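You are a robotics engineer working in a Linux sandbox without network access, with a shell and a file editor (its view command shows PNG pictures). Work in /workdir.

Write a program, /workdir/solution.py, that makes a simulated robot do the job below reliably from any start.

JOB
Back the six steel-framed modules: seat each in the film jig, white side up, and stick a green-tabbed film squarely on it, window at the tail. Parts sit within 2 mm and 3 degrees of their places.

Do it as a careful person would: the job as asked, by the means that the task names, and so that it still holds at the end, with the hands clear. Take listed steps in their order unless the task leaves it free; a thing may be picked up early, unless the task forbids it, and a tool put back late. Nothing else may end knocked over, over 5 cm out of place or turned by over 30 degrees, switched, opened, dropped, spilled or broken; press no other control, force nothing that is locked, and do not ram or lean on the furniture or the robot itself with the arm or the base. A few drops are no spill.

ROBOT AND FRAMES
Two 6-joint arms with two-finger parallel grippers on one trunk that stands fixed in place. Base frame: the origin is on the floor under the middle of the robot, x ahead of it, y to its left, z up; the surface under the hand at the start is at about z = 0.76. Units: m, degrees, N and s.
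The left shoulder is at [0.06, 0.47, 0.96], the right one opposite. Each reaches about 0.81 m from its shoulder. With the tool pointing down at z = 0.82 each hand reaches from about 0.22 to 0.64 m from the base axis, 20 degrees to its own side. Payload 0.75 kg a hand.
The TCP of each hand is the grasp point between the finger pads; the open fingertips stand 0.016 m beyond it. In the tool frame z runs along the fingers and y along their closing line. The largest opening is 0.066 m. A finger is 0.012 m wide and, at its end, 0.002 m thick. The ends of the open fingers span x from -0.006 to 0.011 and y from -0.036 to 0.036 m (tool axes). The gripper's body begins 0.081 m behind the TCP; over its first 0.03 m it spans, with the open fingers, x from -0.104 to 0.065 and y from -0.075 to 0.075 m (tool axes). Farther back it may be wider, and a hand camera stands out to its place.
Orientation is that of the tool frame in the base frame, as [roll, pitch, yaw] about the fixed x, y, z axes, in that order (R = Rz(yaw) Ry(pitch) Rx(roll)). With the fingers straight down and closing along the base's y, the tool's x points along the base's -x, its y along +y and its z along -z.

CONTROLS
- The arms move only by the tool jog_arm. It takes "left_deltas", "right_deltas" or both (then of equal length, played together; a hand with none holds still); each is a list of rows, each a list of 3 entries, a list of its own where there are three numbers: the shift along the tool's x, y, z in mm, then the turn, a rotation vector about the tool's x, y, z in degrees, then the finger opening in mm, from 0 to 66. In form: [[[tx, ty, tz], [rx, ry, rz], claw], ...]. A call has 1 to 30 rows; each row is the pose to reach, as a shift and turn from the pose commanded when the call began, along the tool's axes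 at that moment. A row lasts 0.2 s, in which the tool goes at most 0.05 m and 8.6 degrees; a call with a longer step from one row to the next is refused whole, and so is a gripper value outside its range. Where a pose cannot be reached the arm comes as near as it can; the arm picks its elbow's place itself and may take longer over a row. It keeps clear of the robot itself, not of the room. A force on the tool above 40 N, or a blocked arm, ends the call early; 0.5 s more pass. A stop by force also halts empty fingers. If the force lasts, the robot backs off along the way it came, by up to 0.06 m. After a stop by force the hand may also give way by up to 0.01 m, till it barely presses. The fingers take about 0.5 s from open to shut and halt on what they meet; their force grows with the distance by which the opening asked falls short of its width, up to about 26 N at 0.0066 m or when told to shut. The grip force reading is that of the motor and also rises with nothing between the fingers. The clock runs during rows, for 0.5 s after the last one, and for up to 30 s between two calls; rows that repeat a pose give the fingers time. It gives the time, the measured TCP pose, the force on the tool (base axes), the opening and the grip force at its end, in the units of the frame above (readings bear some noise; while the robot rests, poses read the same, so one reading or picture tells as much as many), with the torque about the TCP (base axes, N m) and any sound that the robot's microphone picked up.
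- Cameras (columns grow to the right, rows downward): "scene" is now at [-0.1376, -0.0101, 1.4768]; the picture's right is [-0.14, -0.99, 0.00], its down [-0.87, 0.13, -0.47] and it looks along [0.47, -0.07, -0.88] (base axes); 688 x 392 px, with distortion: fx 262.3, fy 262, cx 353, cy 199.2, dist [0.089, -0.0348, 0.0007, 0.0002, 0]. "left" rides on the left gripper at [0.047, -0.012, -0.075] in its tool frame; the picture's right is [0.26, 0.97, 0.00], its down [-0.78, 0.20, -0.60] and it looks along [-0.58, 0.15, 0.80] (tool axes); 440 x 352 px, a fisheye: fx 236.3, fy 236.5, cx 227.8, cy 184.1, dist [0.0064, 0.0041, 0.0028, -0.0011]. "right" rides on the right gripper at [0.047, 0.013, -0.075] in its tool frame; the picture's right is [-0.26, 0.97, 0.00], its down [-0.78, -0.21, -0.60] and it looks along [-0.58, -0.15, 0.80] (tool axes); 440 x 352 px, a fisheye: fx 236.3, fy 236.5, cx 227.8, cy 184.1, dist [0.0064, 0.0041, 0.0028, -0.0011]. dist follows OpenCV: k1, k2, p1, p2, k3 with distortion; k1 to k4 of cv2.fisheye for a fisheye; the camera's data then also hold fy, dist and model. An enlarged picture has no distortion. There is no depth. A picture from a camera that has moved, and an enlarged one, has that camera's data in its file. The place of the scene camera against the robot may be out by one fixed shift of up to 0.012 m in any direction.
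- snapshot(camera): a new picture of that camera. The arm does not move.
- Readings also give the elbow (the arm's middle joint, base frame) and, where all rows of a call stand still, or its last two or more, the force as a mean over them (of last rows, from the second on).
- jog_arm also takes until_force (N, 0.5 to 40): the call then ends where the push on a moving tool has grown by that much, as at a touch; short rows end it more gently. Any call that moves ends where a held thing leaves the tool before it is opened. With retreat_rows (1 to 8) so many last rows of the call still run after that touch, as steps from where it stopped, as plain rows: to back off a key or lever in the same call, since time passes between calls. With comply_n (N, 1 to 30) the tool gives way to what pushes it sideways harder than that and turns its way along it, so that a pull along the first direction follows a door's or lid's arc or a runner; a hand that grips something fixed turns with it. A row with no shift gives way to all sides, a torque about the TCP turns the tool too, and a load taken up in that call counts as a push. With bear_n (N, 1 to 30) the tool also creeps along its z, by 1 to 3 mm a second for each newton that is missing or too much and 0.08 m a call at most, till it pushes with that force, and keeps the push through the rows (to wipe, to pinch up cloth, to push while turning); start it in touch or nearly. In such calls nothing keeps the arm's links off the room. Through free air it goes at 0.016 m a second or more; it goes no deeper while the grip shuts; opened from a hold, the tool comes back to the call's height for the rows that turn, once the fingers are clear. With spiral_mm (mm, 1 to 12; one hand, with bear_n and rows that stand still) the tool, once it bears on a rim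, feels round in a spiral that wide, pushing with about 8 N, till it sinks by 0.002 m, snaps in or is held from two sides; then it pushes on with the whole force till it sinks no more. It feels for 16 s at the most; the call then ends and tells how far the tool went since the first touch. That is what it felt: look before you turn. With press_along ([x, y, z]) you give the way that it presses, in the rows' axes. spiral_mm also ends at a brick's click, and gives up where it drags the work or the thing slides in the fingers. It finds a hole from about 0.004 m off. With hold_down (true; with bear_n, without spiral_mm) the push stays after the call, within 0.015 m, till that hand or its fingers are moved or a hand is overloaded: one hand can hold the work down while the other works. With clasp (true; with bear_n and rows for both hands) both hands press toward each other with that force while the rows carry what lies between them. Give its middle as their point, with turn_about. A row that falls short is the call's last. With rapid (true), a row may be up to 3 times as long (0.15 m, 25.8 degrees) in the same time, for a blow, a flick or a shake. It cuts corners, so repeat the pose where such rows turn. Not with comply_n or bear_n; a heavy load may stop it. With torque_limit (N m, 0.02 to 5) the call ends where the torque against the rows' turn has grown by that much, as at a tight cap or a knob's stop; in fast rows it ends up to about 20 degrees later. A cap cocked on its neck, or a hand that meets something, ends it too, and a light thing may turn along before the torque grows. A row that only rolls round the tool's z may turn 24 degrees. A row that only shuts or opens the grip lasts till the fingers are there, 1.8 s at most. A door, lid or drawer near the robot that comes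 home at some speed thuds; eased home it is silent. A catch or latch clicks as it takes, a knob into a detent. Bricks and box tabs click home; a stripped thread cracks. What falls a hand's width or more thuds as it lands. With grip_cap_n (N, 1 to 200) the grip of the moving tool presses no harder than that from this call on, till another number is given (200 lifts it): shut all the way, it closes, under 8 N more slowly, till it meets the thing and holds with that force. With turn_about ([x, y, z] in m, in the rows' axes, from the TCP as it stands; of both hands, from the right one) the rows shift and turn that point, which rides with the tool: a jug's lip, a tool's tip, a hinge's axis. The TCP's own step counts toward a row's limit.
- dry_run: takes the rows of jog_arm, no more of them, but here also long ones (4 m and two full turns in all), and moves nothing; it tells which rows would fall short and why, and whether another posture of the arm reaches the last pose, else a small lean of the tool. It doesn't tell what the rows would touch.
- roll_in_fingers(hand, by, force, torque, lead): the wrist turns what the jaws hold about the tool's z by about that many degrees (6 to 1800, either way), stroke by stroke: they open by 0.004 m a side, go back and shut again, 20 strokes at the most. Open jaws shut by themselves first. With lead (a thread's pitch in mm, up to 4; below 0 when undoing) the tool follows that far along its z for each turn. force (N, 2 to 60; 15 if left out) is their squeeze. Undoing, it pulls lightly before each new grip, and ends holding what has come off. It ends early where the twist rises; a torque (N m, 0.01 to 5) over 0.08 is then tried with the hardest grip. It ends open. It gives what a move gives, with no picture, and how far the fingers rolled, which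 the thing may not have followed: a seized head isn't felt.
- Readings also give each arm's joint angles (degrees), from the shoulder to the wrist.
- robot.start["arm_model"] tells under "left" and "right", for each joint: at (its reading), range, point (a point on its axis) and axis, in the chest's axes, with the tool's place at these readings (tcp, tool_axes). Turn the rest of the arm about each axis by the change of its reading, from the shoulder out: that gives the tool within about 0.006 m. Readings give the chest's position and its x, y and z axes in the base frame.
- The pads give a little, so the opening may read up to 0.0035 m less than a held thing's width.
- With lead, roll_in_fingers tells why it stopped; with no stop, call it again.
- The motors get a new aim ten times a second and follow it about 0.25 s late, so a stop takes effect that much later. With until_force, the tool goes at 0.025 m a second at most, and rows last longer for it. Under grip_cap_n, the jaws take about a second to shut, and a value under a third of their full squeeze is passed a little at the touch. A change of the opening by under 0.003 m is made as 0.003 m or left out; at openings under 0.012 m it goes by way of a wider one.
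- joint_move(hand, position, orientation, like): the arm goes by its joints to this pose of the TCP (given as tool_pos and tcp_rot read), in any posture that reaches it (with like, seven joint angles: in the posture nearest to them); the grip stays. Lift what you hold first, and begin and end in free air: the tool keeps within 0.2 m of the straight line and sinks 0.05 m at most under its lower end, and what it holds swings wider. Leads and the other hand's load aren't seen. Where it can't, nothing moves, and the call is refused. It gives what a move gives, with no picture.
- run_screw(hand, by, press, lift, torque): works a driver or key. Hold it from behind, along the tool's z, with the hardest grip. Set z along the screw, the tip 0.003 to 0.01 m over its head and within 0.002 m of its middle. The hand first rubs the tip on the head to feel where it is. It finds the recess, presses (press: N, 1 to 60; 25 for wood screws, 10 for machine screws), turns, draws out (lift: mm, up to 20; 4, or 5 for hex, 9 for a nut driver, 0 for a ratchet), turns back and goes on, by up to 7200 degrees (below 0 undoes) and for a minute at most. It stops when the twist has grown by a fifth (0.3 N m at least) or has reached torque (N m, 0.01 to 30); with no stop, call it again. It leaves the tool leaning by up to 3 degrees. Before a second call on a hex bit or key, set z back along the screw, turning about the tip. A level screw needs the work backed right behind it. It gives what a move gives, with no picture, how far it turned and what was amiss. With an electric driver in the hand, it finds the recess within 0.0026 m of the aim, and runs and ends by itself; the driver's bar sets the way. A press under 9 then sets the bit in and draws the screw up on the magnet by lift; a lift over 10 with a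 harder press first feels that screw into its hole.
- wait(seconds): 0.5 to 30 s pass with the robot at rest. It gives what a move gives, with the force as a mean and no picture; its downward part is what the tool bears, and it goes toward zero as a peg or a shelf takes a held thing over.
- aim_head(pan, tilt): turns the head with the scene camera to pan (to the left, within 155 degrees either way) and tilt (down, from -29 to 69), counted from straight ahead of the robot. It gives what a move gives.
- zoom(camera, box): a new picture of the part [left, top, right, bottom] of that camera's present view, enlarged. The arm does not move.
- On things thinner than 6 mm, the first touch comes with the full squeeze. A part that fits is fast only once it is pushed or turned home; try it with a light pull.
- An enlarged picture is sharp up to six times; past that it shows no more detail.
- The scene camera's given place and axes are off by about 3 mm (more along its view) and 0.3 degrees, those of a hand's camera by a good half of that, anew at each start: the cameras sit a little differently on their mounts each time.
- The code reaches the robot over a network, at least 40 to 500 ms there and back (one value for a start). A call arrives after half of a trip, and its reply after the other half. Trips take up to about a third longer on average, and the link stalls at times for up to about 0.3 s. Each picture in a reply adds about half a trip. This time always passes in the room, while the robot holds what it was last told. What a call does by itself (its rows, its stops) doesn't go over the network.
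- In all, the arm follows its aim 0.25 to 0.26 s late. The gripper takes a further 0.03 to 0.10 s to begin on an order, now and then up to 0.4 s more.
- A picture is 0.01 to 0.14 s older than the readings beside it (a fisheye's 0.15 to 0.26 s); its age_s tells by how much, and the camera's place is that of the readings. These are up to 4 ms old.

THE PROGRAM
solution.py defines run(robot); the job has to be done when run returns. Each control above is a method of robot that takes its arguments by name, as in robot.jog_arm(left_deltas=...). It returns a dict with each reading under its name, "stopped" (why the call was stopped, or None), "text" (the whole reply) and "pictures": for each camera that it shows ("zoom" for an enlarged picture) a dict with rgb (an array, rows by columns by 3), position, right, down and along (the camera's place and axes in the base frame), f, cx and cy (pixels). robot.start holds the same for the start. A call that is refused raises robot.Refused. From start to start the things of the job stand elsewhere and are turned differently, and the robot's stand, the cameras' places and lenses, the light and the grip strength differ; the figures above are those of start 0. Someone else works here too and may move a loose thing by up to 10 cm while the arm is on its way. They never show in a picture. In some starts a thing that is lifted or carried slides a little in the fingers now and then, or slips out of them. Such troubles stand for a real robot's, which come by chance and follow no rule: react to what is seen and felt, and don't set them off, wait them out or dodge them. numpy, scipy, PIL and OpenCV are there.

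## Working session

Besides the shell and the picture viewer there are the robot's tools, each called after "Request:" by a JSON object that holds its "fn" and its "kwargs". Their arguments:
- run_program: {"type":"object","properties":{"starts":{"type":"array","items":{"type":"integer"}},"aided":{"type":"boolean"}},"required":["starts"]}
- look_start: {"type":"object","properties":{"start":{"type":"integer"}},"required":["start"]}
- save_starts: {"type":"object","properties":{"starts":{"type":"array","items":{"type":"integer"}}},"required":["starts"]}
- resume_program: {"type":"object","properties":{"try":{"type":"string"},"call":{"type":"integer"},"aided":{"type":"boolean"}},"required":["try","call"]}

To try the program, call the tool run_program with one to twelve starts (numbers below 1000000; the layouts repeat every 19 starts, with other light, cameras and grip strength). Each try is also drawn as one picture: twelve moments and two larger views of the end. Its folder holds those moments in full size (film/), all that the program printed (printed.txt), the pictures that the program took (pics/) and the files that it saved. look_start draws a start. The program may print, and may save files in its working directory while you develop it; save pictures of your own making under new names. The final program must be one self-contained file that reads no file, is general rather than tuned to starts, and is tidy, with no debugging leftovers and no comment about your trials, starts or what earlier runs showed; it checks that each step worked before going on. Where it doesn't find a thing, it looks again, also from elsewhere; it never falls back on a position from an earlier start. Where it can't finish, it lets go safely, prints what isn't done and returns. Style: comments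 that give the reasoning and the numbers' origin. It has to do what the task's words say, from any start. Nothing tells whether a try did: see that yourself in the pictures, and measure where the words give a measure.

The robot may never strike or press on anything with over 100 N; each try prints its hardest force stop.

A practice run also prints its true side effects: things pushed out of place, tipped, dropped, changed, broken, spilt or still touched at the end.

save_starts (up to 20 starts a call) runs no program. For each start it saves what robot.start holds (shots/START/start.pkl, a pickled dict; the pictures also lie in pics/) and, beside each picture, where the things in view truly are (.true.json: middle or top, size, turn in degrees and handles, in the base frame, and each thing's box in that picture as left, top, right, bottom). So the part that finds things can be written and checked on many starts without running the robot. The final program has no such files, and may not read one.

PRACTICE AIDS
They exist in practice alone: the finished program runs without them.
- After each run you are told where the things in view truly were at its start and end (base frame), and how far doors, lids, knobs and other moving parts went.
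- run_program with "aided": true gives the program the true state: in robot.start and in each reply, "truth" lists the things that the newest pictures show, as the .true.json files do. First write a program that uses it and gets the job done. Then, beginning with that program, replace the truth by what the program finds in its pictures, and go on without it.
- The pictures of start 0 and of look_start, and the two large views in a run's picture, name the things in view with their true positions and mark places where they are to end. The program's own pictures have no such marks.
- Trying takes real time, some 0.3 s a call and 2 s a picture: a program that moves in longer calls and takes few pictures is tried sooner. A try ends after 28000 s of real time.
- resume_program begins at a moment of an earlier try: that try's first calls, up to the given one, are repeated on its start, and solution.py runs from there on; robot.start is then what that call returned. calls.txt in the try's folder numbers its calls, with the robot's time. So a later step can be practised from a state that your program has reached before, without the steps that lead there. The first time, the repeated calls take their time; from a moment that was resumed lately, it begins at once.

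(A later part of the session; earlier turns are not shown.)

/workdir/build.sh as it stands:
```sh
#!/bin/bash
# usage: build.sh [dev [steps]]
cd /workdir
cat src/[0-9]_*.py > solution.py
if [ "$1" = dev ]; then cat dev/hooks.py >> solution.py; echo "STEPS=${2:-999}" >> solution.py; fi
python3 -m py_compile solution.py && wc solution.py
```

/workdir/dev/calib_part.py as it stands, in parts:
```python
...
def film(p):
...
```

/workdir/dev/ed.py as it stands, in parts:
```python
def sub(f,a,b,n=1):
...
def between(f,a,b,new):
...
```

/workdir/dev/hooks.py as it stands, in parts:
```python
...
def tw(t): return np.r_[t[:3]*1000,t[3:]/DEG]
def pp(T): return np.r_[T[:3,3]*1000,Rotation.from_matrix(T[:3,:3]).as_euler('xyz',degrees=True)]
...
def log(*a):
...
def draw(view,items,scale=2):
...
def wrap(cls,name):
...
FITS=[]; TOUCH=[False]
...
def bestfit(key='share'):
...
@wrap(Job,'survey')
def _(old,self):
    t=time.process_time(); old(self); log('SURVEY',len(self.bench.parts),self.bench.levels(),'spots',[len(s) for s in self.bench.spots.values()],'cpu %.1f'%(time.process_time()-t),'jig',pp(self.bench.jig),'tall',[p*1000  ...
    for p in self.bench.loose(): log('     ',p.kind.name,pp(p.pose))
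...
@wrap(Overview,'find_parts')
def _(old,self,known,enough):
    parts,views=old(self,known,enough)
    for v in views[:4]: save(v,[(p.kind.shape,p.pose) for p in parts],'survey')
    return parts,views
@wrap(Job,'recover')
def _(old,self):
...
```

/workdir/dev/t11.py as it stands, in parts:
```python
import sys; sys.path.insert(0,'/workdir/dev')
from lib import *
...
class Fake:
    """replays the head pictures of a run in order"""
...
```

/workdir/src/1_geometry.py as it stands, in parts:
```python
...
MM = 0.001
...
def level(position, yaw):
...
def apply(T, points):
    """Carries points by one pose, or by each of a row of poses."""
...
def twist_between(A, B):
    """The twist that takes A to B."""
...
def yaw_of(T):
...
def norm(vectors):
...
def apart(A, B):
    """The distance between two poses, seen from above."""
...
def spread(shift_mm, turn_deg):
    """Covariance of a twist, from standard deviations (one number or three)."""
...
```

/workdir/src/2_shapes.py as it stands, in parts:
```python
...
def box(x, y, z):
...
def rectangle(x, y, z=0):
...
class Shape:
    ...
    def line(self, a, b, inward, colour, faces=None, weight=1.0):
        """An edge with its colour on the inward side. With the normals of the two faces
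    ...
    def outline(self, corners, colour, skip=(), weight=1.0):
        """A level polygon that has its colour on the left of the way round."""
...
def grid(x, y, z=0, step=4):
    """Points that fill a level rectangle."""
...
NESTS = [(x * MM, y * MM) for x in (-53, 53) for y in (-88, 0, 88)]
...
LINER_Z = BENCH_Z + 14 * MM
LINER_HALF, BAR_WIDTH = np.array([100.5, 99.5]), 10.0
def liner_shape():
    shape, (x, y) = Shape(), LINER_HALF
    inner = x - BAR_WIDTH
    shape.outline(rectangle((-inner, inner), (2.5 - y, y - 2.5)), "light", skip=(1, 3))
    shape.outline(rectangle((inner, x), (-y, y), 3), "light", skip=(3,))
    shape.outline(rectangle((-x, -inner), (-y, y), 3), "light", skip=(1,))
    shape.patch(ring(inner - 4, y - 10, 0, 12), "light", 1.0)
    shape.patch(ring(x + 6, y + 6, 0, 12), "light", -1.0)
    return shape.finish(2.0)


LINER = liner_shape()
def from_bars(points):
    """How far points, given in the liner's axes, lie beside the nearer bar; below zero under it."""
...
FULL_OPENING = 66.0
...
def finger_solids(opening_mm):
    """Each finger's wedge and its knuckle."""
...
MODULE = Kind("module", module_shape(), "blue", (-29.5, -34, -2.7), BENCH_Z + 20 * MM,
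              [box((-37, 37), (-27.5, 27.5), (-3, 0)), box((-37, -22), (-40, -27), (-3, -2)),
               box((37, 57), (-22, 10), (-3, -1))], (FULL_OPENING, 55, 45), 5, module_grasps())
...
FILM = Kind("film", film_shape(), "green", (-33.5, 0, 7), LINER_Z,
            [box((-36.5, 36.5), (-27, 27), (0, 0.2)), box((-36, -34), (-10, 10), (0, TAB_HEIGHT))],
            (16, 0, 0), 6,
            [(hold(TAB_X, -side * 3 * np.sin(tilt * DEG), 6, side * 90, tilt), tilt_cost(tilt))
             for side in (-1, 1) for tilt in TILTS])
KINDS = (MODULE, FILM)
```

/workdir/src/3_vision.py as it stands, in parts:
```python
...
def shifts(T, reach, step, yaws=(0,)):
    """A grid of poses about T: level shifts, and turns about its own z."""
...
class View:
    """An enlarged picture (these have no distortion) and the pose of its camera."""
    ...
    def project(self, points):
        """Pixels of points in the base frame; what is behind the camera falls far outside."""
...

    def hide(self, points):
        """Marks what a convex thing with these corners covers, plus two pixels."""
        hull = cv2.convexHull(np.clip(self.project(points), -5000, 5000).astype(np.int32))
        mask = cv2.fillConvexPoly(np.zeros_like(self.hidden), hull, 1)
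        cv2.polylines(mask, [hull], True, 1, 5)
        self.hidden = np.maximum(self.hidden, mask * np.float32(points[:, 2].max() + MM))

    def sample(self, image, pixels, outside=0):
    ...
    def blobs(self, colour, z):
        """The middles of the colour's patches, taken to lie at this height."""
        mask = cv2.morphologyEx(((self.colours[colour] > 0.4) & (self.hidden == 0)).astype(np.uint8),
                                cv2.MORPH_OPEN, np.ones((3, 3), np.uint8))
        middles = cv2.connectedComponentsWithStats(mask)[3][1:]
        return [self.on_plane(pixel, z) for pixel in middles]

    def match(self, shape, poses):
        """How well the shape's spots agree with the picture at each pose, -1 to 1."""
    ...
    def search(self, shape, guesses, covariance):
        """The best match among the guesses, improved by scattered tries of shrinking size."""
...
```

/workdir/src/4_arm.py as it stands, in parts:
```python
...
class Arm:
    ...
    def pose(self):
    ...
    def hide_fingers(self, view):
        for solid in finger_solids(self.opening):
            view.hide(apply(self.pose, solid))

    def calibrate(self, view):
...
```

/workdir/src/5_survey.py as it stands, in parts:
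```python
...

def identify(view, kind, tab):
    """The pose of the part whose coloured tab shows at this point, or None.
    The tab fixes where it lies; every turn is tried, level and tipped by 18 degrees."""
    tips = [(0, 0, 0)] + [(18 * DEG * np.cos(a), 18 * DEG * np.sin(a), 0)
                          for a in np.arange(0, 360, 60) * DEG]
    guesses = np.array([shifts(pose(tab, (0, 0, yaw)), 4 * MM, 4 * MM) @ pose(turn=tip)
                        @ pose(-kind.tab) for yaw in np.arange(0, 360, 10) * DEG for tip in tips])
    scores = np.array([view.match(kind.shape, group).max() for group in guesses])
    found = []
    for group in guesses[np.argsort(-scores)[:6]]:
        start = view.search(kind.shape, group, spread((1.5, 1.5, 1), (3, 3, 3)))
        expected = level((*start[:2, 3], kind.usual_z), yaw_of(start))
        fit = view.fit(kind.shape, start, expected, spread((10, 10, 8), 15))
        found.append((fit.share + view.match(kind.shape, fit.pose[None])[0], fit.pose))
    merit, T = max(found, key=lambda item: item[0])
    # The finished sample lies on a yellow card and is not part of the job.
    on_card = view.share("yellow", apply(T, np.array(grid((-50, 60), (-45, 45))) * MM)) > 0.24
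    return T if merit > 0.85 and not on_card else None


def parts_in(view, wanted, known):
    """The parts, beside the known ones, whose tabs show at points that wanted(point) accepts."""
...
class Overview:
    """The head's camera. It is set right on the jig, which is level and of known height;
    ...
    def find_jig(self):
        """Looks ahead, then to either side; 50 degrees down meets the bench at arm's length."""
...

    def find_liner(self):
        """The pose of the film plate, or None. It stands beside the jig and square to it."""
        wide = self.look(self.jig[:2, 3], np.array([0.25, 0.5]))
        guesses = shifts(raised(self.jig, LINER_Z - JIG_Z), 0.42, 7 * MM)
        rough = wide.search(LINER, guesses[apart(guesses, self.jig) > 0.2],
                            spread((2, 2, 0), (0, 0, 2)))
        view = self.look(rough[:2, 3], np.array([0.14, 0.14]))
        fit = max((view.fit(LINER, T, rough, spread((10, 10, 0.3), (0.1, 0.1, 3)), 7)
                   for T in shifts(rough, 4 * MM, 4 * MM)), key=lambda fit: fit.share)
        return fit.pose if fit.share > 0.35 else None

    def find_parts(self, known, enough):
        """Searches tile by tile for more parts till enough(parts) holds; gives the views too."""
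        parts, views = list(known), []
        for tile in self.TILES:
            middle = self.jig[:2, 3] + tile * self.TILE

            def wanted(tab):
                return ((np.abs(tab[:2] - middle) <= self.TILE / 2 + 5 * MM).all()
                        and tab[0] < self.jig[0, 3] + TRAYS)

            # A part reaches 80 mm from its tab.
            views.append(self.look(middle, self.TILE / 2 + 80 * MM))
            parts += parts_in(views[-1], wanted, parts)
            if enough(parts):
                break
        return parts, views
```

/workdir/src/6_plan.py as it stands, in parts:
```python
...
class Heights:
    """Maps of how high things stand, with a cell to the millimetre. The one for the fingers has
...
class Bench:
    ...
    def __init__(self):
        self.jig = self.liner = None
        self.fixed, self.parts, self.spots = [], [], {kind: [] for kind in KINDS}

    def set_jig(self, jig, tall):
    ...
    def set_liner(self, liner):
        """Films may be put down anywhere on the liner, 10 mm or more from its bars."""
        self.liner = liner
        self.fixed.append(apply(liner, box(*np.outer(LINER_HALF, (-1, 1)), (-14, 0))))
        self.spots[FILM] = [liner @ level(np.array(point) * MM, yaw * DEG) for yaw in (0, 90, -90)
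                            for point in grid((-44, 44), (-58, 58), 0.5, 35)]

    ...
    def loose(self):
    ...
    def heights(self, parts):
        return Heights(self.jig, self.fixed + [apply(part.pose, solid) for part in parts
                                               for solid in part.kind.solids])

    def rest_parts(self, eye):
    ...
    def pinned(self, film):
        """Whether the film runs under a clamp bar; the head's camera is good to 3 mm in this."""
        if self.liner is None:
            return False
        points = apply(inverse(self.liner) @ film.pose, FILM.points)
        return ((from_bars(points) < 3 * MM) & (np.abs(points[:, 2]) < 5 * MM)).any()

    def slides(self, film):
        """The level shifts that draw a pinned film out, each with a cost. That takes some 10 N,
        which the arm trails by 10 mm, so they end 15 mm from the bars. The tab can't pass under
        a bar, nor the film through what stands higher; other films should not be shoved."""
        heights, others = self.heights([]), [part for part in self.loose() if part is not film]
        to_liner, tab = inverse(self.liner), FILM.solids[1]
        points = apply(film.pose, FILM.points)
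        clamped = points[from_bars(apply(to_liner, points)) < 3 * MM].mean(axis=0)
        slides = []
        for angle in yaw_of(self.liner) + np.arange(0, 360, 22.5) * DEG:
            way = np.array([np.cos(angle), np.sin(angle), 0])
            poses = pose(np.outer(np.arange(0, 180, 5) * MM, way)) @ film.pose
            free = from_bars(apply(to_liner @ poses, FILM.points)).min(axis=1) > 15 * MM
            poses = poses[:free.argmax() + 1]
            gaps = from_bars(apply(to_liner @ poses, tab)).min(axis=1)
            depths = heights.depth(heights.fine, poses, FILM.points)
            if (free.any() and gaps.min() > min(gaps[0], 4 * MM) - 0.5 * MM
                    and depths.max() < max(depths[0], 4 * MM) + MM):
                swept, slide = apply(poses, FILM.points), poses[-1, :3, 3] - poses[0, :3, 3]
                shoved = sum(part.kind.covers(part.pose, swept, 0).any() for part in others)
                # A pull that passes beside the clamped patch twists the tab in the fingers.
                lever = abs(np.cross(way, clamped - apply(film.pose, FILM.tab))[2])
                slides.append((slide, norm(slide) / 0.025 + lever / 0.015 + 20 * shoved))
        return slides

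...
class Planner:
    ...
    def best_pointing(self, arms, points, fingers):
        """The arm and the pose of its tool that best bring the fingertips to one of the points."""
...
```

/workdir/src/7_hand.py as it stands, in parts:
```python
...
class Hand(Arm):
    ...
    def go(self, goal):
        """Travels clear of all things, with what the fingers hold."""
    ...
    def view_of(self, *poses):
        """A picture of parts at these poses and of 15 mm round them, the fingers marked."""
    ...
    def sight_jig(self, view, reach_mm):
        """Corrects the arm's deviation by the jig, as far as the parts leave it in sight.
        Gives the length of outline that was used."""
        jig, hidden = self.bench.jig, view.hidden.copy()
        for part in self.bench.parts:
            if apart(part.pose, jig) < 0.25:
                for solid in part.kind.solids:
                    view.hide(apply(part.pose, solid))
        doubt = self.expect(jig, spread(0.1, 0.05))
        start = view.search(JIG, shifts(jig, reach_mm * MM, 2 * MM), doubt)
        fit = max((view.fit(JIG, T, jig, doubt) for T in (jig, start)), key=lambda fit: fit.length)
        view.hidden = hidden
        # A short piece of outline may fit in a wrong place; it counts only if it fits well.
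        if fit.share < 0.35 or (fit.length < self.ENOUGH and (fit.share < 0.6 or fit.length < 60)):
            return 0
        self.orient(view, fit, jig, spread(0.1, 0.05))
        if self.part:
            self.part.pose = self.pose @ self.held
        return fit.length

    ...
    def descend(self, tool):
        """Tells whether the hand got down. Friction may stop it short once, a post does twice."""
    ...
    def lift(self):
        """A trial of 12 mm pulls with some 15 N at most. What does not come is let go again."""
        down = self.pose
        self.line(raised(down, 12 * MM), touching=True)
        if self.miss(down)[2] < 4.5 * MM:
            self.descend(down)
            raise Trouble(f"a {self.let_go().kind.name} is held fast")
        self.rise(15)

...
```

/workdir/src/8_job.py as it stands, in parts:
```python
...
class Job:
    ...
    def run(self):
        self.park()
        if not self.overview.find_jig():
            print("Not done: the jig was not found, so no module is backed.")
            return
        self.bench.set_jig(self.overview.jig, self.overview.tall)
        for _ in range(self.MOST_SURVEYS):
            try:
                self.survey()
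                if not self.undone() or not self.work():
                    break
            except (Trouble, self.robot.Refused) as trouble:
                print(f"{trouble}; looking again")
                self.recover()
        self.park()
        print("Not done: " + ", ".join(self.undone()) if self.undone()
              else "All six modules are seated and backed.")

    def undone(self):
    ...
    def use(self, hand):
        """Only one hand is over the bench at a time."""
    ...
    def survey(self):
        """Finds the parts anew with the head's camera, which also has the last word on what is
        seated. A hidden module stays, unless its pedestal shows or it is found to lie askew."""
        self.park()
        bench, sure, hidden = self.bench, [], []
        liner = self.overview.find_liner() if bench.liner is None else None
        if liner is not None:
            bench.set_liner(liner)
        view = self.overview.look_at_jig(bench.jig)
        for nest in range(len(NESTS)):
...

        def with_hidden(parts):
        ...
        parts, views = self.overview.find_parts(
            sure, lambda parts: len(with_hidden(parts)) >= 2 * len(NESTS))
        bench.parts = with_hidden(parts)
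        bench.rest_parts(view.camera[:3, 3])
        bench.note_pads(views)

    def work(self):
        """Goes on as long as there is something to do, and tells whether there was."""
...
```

```bash
cd /workdir; cat dev/ed.py; cat > /tmp/e.py <<'P'
import sys; sys.path.insert(0,'/workdir/dev')
from ed import *
sub('src/3_vision.py','''    def hide(self, points):
        """Marks what a convex thing with these corners covers, plus two pixels."""
        hull = cv2.convexHull(np.clip(self.project(points), -5000, 5000).astype(np.int32))
        mask = cv2.fillConvexPoly(np.zeros_like(self.hidden), hull, 1)
        cv2.polylines(mask, [hull], True, 1, 5)
        self.hidden = np.maximum(self.hidden, mask * np.float32(points[:, 2].max() + MM))
''','''    def hide(self, solids):
        """Marks what these convex solids cover, plus two pixels."""
        for corners in solids:
            hull = cv2.convexHull(np.clip(self.project(corners), -5000, 5000).astype(np.int32))
            mask = cv2.fillConvexPoly(np.zeros_like(self.hidden), hull, 1)
            cv2.polylines(mask, [hull], True, 1, 5)
            self.hidden = np.maximum(self.hidden, mask * np.float32(corners[:, 2].max() + MM))
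''')
sub('src/3_vision.py','''        mask = cv2.morphologyEx(((self.colours[colour] > 0.4) & (self.hidden == 0)).astype(np.uint8),
                                cv2.MORPH_OPEN, np.ones((3, 3), np.uint8))
''','''        mask = ((self.colours[colour] > 0.4) & (self.hidden < z)).astype(np.uint8)
        mask = cv2.morphologyEx(mask, cv2.MORPH_OPEN, np.ones((3, 3), np.uint8))
''')
sub('src/4_arm.py','''        for solid in finger_solids(self.opening):
            view.hide(apply(self.pose, solid))
''','''        view.hide(apply(self.pose, solid) for solid in finger_solids(self.opening))
''')
sub('src/7_hand.py','''        for part in self.bench.parts:
            if apart(part.pose, jig) < 0.25:
                for solid in part.kind.solids:
                    view.hide(apply(part.pose, solid))
''','''        view.hide(solids_of(part for part in self.bench.parts if apart(part.pose, jig) < 0.25))
''')
sub('src/5_survey.py','''def identify(view''','''def solids_of(parts):
    return [apply(part.pose, solid) for part in parts for solid in part.kind.solids]


def identify(view''')
sub('src/6_plan.py','''        return Heights(self.jig, self.fixed + [apply(part.pose, solid) for part in parts
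                                               for solid in part.kind.solids])
''','''        return Heights(self.jig, self.fixed + solids_of(parts))
''')
between('src/5_survey.py','    def find_liner(self):','    def find_parts(','''    def find_liner(self, films):
        """The pose of the film plate, or None. It stands under the films, square to the jig."""
        middle = np.median([film.pose[:2, 3] for film in films], axis=0)
        rough = level((*middle, LINER_Z), yaw_of(self.jig))
        for reach, step in ((0.13, 5 * MM), (10 * MM, 2 * MM)):
            view = self.look(rough[:2, 3], LINER_HALF * MM + reach + 30 * MM)
            view.hide(solids_of(films))
            rough = view.search(LINER, shifts(rough, reach, step), spread((2, 2, 0), (0, 0, 1)))
        fit = max((view.fit(LINER, T, rough, spread((10, 10, 0.3), (0.1, 0.1, 3)), 7)
                   for T in shifts(rough, 4 * MM, 4 * MM)), key=lambda fit: fit.share)
        return fit.pose if fit.share > 0.5 else None

''')
sub('src/5_survey.py','''    def find_parts(self, known, enough):''','''    def find_parts(self, known, enough, bars):''')
sub('src/5_survey.py','''            parts += parts_in(views[-1], wanted, parts)''','''            views[-1].hide(bars)
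            parts += parts_in(views[-1], wanted, parts)''')
sub('src/6_plan.py','''        self.fixed, self.parts, self.spots = [], [], {kind: [] for kind in KINDS}
''','''        self.fixed, self.bars, self.parts = [], [], []
        # Where each kind may be put down, and where a part did not come up when it was lifted.
        self.spots, self.stuck = {kind: [] for kind in KINDS}, []
''')
sub('src/6_plan.py','''        self.liner = liner
''','''        self.liner, (x, y) = liner, LINER_HALF
        self.bars = [apply(liner, box((side * x, side * (x - BAR_WIDTH)), (-y, y), (0, 3)))
                     for side in (-1, 1)]
''')
sub('src/6_plan.py','''apply(liner, box(*np.outer(LINER_HALF, (-1, 1)), (-14, 0)))''','''apply(liner, box((-x, x), (-y, y), (-14, 0)))''')
sub('src/6_plan.py','''        return ((from_bars(points) < 3 * MM) & (np.abs(points[:, 2]) < 5 * MM)).any()
''','''        return (((from_bars(points) < 3 * MM) & (np.abs(points[:, 2]) < 5 * MM)).any()
                or any(norm(film.tab - tab) < 10 * MM for tab in self.stuck))
''')
sub('src/6_plan.py','''        clamped = points[from_bars(apply(to_liner, points)) < 3 * MM].mean(axis=0)
''','''        beside = from_bars(apply(to_liner, points))
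        clamped = points[beside < max(beside.min(), 0) + 3 * MM].mean(axis=0)
''')
sub('src/7_hand.py','''            self.descend(down)
            raise''','''            self.bench.stuck.append(self.part.tab)
            self.descend(down)
            raise''')
sub('src/8_job.py','''        liner = self.overview.find_liner() if bench.liner is None else None
        if liner is not None:
            bench.set_liner(liner)
''','')
sub('src/8_job.py','''            sure, lambda parts: len(with_hidden(parts)) >= 2 * len(NESTS))
        bench.parts = with_hidden(parts)
''','''            sure, lambda parts: len(with_hidden(parts)) >= 2 * len(NESTS), bench.bars)
        bench.parts = with_hidden(parts)
        films = [part for part in bench.loose() if part.kind is FILM]
        liner = self.overview.find_liner(films) if films and bench.liner is None else None
        if liner is not None:
            # A film that runs under a clamp bar is made out better once the bars are known.
            bench.set_liner(liner)
            return self.survey()
''')
sub('src/8_job.py','''    def work(self):''','''    def search_by_hand(self):
        """Looks for missing parts from elsewhere: with a hand's camera, from 0.1 m over the row.
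        Tells whether one turned up."""
        bench, count = self.bench, len(self.bench.parts)
        for y in range(-360, 361, 90) if count < 2 * len(NESTS) else ():
            points = apply(bench.jig, np.array(grid((-60, 0), (y, y), 80, 20)) * MM)
            hand, tool = self.planner.best_pointing(self.hands, points, MODULE.fingers)
            hand.claw, self.tools = FULL_OPENING, []
            self.use(hand).go(tool)
            view = hand.view_of(*(bench.jig @ pose((x * MM, (y + aside) * MM, 0))
                                  for x in (-80, 80) for aside in (-80, 80)))
            bench.parts += parts_in(view, lambda tab: apart(pose(tab), tool) < 0.14, bench.parts)
            if len(bench.parts) > count:
                return True
        return False

    def work(self):''')
sub('src/8_job.py','''if not self.undone() or not self.work():''','''if not (self.undone() and (self.work() or self.search_by_hand() and self.work())):''')
sub('dev/hooks.py','''def _(old,self):
    FITS.clear(); r=old(self); sh,f=bestfit(); log('LINER\'''','''def _(old,self,films):
    FITS.clear(); r=old(self,films); sh,f=bestfit(); log('LINER\'''')
sub('dev/hooks.py','''def _(old,self,known,enough):
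    parts,views=old(self,known,enough)''','''def _(old,self,known,enough,bars):
    parts,views=old(self,known,enough,bars)''')
sub('dev/hooks.py','''@wrap(Job,'recover')''','''@wrap(Job,'search_by_hand')
def _(old,self):
    log('HANDSEARCH'); r=old(self); log('HANDSEARCH',r,[(p.kind.name,pp(p.pose)) for p in self.bench.loose()]); return r
@wrap(Job,'recover')''')
P
python3 /tmp/e.py
cat > dev/t13.py <<'P'
import sys; sys.path.insert(0,'/workdir/dev')
from t11 import *
# liner finder on the tile pictures of older runs
for run in sys.argv[1:]:
    try:
        f=Fake(run); o=Overview(f); assert o.find_jig(); f.i+=3
        vs=[o.look(np.zeros(2),np.ones(2)) for _ in range(3)]
    except Exception as e: print(run,'skip',e); continue
    import copy
    v=vs[2]; parts=parts_in(v,lambda t:t[0]<o.jig[0,3]+.14,[]); films=[p for p in parts if p.kind is FILM]
    def look(m,h):
        w=copy.copy(v); w.hidden=np.zeros_like(v.hidden); return w
    o.look=look
    FS=[]; old=View.fit
    def fit(s,*a,**k): r=old(s,*a,**k); FS.append(r.share); return r
    View.fit=fit; L=o.find_liner(films); View.fit=old
    print(run,len(films),'%.2f'%max(FS),None if L is None else tw(twist_between(o.jig,L)))
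P
python3 dev/t13.py $(cd runs; ls -d 029_* 028_*)
```

```text
def sub(f,a,b,n=1):
    s=open(f).read(); assert s.count(a)>=1,(f,a); assert n!=1 or s.count(a)==1,(f,a,s.count(a)); open(f,'w').write(s.replace(a,b))
def between(f,a,b,new):
    s=open(f).read(); i=s.index(a); j=s.index(b,i); open(f,'w').write(s[:i]+new+s[j:])
028_start20 6 0.99 [   7.24 -272.04   -7.68   -0.07   -0.17   -0.01]
028_start21 2 0.49 None
028_start26 6 0.85 [   7.43 -271.86   -7.79   -0.02   -0.14   -0.1 ]
028_start30 6 0.99 [   7.63 -271.85   -7.75   -0.02   -0.15   -0.01]
028_start31 6 0.84 [   7.62 -272.03   -7.8    -0.05   -0.08    0.02]
028_start35 6 0.94 [   7.49 -272.04   -7.74   -0.05   -0.19    0.03]
029_start21 6 0.85 [   7.73 -272.19   -7.75   -0.07   -0.12    0.05]
029_start39 6 0.99 [   7.68 -272.12   -7.81   -0.05   -0.09    0.05]
029_start41 6 0.78 [   7.52 -267.36   -7.8     0.     -0.18   -0.  ]
029_start42 6 0.90 [   7.44 -272.01   -7.73   -0.01   -0.22    0.  ]
029_start43 6 0.77 [   7.3  -276.01   -7.83    0.02   -0.18    0.08]
029_start44 6 0.96 [   7.68 -272.19   -7.77   -0.05   -0.14   -0.01]
029_start46 6 1.00 [   7.37 -271.95   -7.81   -0.01   -0.15   -0.01]
029_start47 6 0.88 [   7.78 -272.36   -7.81   -0.02   -0.1    -0.04]
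029_start48 6 0.94 [   7.67 -272.05   -7.83   -0.     -0.15   -0.06]
029_start51 6 0.94 [   7.63 -271.82   -7.79   -0.01   -0.16    0.01]
```

```bash
cd /workdir; cat > /tmp/t.py <<'P'
import sys; sys.path.insert(0,'/workdir/dev')
from t11 import *
ims=[]
for run in ['029_start41','029_start43']:
    f=Fake(run); o=Overview(f); assert o.find_jig(); f.i+=3
    vs=[o.look(np.zeros(2),np.ones(2)) for _ in range(3)]
    v=vs[2]; parts=parts_in(v,lambda t:t[0]<o.jig[0,3]+.14,[]); films=[p for p in parts if p.kind is FILM]
    v.hide(solids_of(films))
    for dy in (-8,-4,0,4,8):
        T=o.jig@pose((.0075,-.272+dy*MM,-.008)); ft=v.fit(LINER,T,T,spread((10, 10, 0.3), (0.1, 0.1, 3)), 7)
        print(run,dy,'%.2f %.2f'%(ft.share,v.match(LINER,T[None])[0]),tw(twist_between(o.jig,ft.pose)))
    ims.append(draw(v,[(LINER,o.jig@pose((.0075,-.272,-.008)))],3)[250:950,300:1300])
cv2.imwrite('/tmp/a.png',np.hstack(ims))
P
python3 /tmp/t.py
```

```text
029_start41 -8 0.73 0.37 [   7.52 -276.31   -7.81    0.     -0.18    0.  ]
029_start41 -4 0.73 0.47 [   7.52 -276.3    -7.81    0.     -0.18    0.  ]
029_start41 0 0.78 0.66 [   7.52 -267.37   -7.8     0.     -0.19   -0.01]
029_start41 4 0.78 0.65 [   7.52 -267.36   -7.8     0.     -0.19   -0.  ]
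029_start41 8 0.78 0.59 [   7.52 -267.37   -7.8     0.     -0.19   -0.01]
029_start43 -8 0.77 0.66 [   7.3  -276.02   -7.83    0.02   -0.18    0.09]
029_start43 -4 0.77 0.86 [   7.3  -276.01   -7.83    0.02   -0.18    0.09]
029_start43 0 0.70 0.77 [   7.28 -271.8    -7.8    -0.01   -0.18    0.05]
029_start43 4 0.74 0.74 [   7.31 -267.33   -7.83    0.01   -0.19    0.05]
029_start43 8 0.74 0.57 [   7.3  -267.34   -7.83    0.01   -0.19    0.05]
```

View /tmp/a.png

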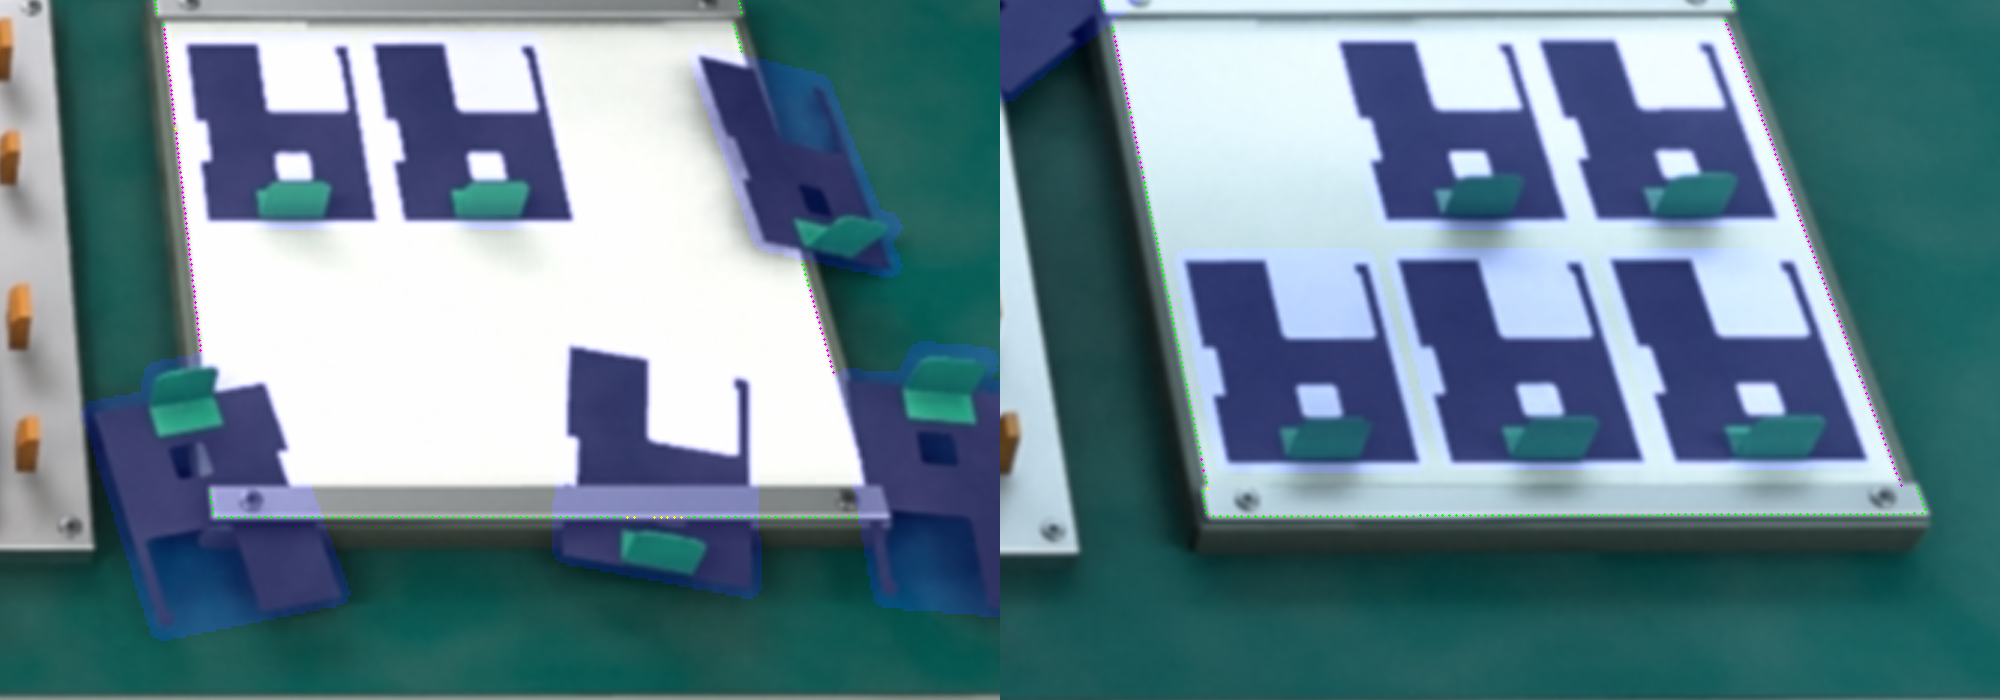

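```bash
cd /workdir; cat > /tmp/e.py <<'P'
import sys; sys.path.insert(0,'/workdir/dev')
from ed import *
sub('src/2_shapes.py','''    shape.outline(rectangle((-inner, inner), (2.5 - y, y - 2.5)), "light", skip=(1, 3))
''','''    # By the light, the pale part ends at the liner's edge or at that of the steel under it.
    for half in (y - 7, y - 2.5):
        shape.outline(rectangle((-inner, inner), (-half, half)), "light", skip=(1, 3))
''')
sub('src/5_survey.py','return fit.pose if fit.share > 0.5 else None','return fit.pose if fit.share > 0.4 else None')
P
python3 /tmp/e.py; python3 dev/t13.py $(cd runs; ls -d 029_* 028_* | grep -v 028_start21)
```

```text
028_start20 6 0.79 [   7.24 -272.04   -7.68   -0.07   -0.17   -0.01]
028_start26 6 0.64 [   7.38 -271.86   -7.79   -0.03   -0.14   -0.08]
028_start30 6 0.89 [   7.63 -271.85   -7.75   -0.02   -0.15   -0.01]
028_start31 6 0.63 [   7.6  -272.03   -7.8    -0.05   -0.08    0.03]
028_start35 6 0.72 [   7.49 -272.04   -7.74   -0.05   -0.19    0.03]
029_start21 6 0.72 [   7.73 -272.19   -7.75   -0.07   -0.12    0.05]
029_start39 6 0.87 [   7.74 -276.54   -7.91    0.01   -0.09    0.06]
029_start41 6 0.60 [   7.52 -267.38   -7.8     0.     -0.19   -0.  ]
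029_start42 6 0.73 [   7.44 -272.01   -7.73   -0.01   -0.22    0.  ]
029_start43 6 0.59 [   7.3  -280.51   -7.83    0.02   -0.18    0.09]
029_start44 6 0.81 [   7.68 -272.19   -7.77   -0.05   -0.14   -0.01]
029_start46 6 0.83 [   7.35 -271.95   -7.8    -0.01   -0.15    0.  ]
029_start47 6 0.74 [   7.86 -276.64   -7.9    -0.     -0.11   -0.1 ]
029_start48 6 0.78 [   7.67 -272.06   -7.83   -0.     -0.15   -0.06]
029_start51 6 0.70 [   7.63 -271.83   -7.79   -0.01   -0.16    0.01]
```

```bash
cd /workdir; cat > /tmp/t.py <<'P'
import sys; sys.path.insert(0,'/workdir/dev')
from t11 import *
ims=[]
for run in ['029_start41','029_start43','029_start39','029_start46']:
    f=Fake(run); o=Overview(f); assert o.find_jig(); f.i+=2
    v=o.look(np.zeros(2),np.ones(2))
    if run=='029_start48': continue
    f.i-=2; v=o.look(np.zeros(2),np.ones(2)); v=o.look(np.zeros(2),np.ones(2)) if 0 else v
    f.i=4; v=o.look(np.zeros(2),np.ones(2))
    T=o.jig@pose((.0075,-.272,-.008))
    ys=np.arange(115,-115,-.25); xs=np.arange(115,-115,-.25)
    P=np.stack(np.broadcast_arrays(xs[:,None],ys[None],0),-1)*MM
    im=v.sample(v.rgb,v.project(apply(T,P.reshape(-1,3))).reshape(len(xs),len(ys),2)).astype(np.uint8)[:,:,::-1].copy()
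    for y in (100,95,90,-90,-95,-100):
        c=int((115-y)*4); 
        for r in range(0,920,60): cv2.line(im,(c,r),(c,r+8),(0,0,255),1)
    ims.append(np.hstack([im[:,:200],im[:,-200:]]))
cv2.imwrite('/tmp/a.png',np.hstack(ims))
P
python3 /tmp/t.py
```

```text
(no output)
```

View /tmp/a.png

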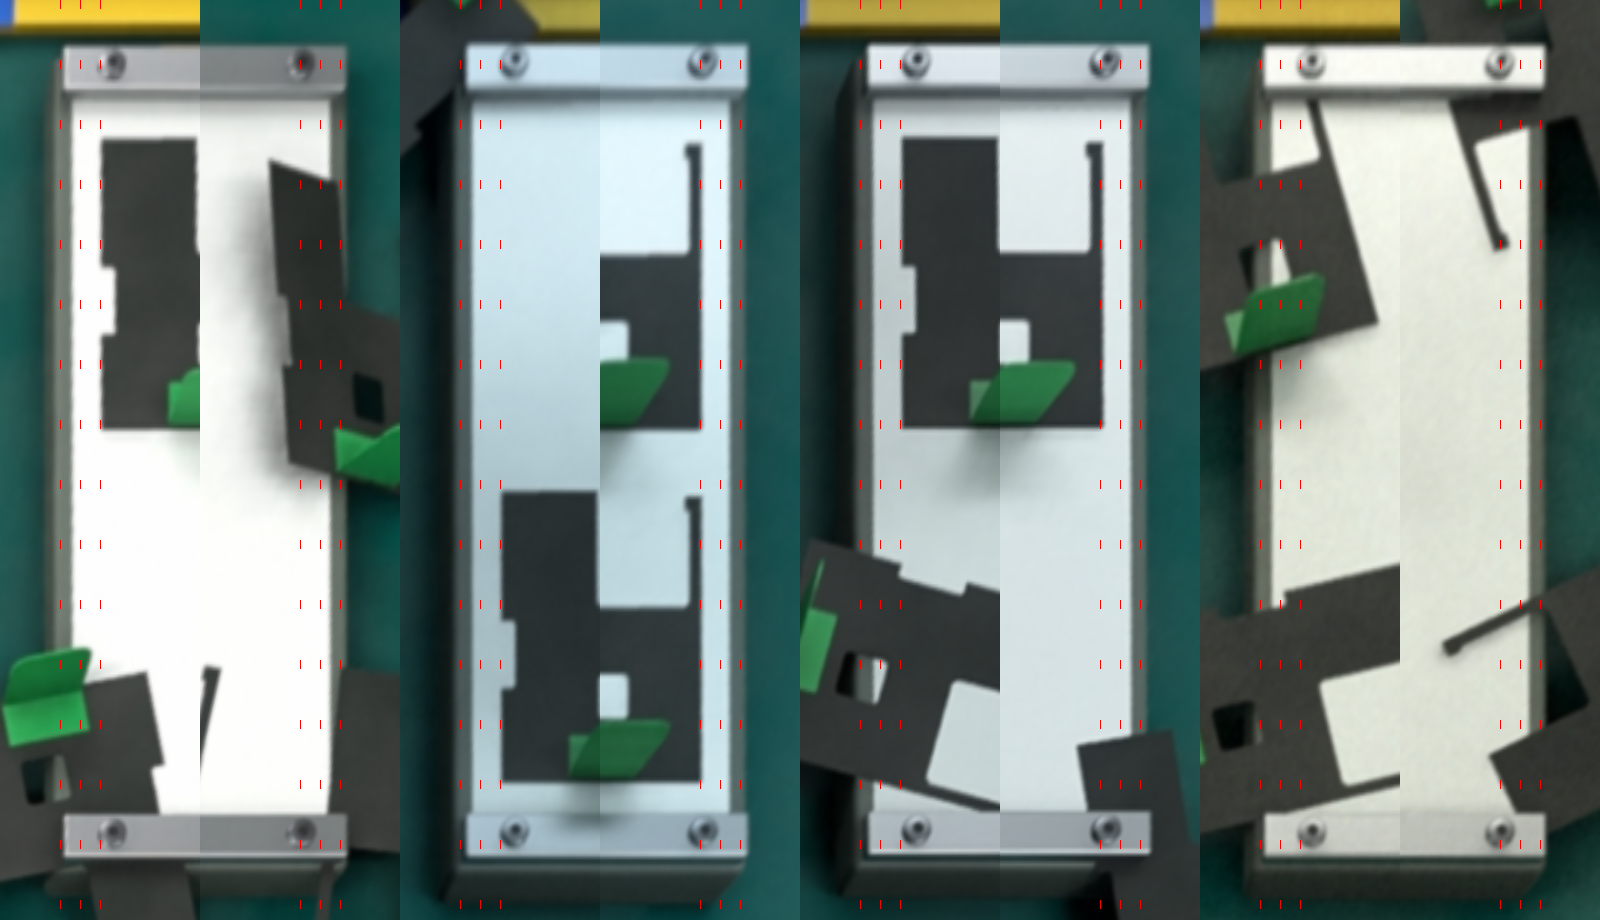

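```bash
cd /workdir; sed -i 's/for half in (y - 7, y - 2.5):/for half in (y - 2.5, y + 2):/' src/2_shapes.py; python3 dev/t13.py $(cd runs; ls -d 029_* 028_* | grep -v 028_start21)
```

```text
028_start20 6 0.97 [   7.26 -271.71   -7.71   -0.05   -0.17    0.  ]
028_start26 6 0.77 [   7.41 -271.9    -7.8    -0.01   -0.14   -0.08]
028_start30 6 0.98 [   7.73 -271.96   -7.89    0.02   -0.16   -0.01]
028_start31 6 0.70 [   7.65 -271.99   -7.84   -0.02   -0.08    0.06]
028_start35 6 0.86 [   7.59 -271.92   -7.81   -0.02   -0.19    0.07]
029_start21 6 0.87 [   7.81 -272.01   -7.82   -0.04   -0.14    0.05]
029_start39 6 0.89 [   7.72 -271.97   -7.88   -0.     -0.09    0.06]
029_start41 6 0.79 [   7.52 -271.86   -7.78   -0.01   -0.19   -0.01]
029_start42 6 0.92 [   7.49 -271.97   -7.8     0.02   -0.22    0.01]
029_start43 6 0.78 [   7.36 -271.73   -7.91    0.06   -0.19    0.09]
029_start44 6 0.95 [   7.74 -272.02   -7.84   -0.01   -0.15    0.01]
029_start46 6 0.98 [   7.4  -271.82   -7.87    0.02   -0.15    0.03]
029_start47 6 0.86 [   7.82 -272.07   -7.86    0.     -0.11   -0.04]
029_start48 6 0.94 [   7.7  -271.98   -7.88    0.04   -0.14    0.04]
029_start51 6 0.90 [   7.73 -271.85   -7.9     0.02   -0.17    0.03]
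```

```bash
cd /workdir; sed -i 's/return fit.pose if fit.share > 0.4 else None/return fit.pose if fit.share > 0.5 else None/' src/5_survey.py; ./build.sh dev; python3 -c "import ast;ast.parse(open('solution.py').read())"
```

```text
 2006 11975 99772 solution.py
```

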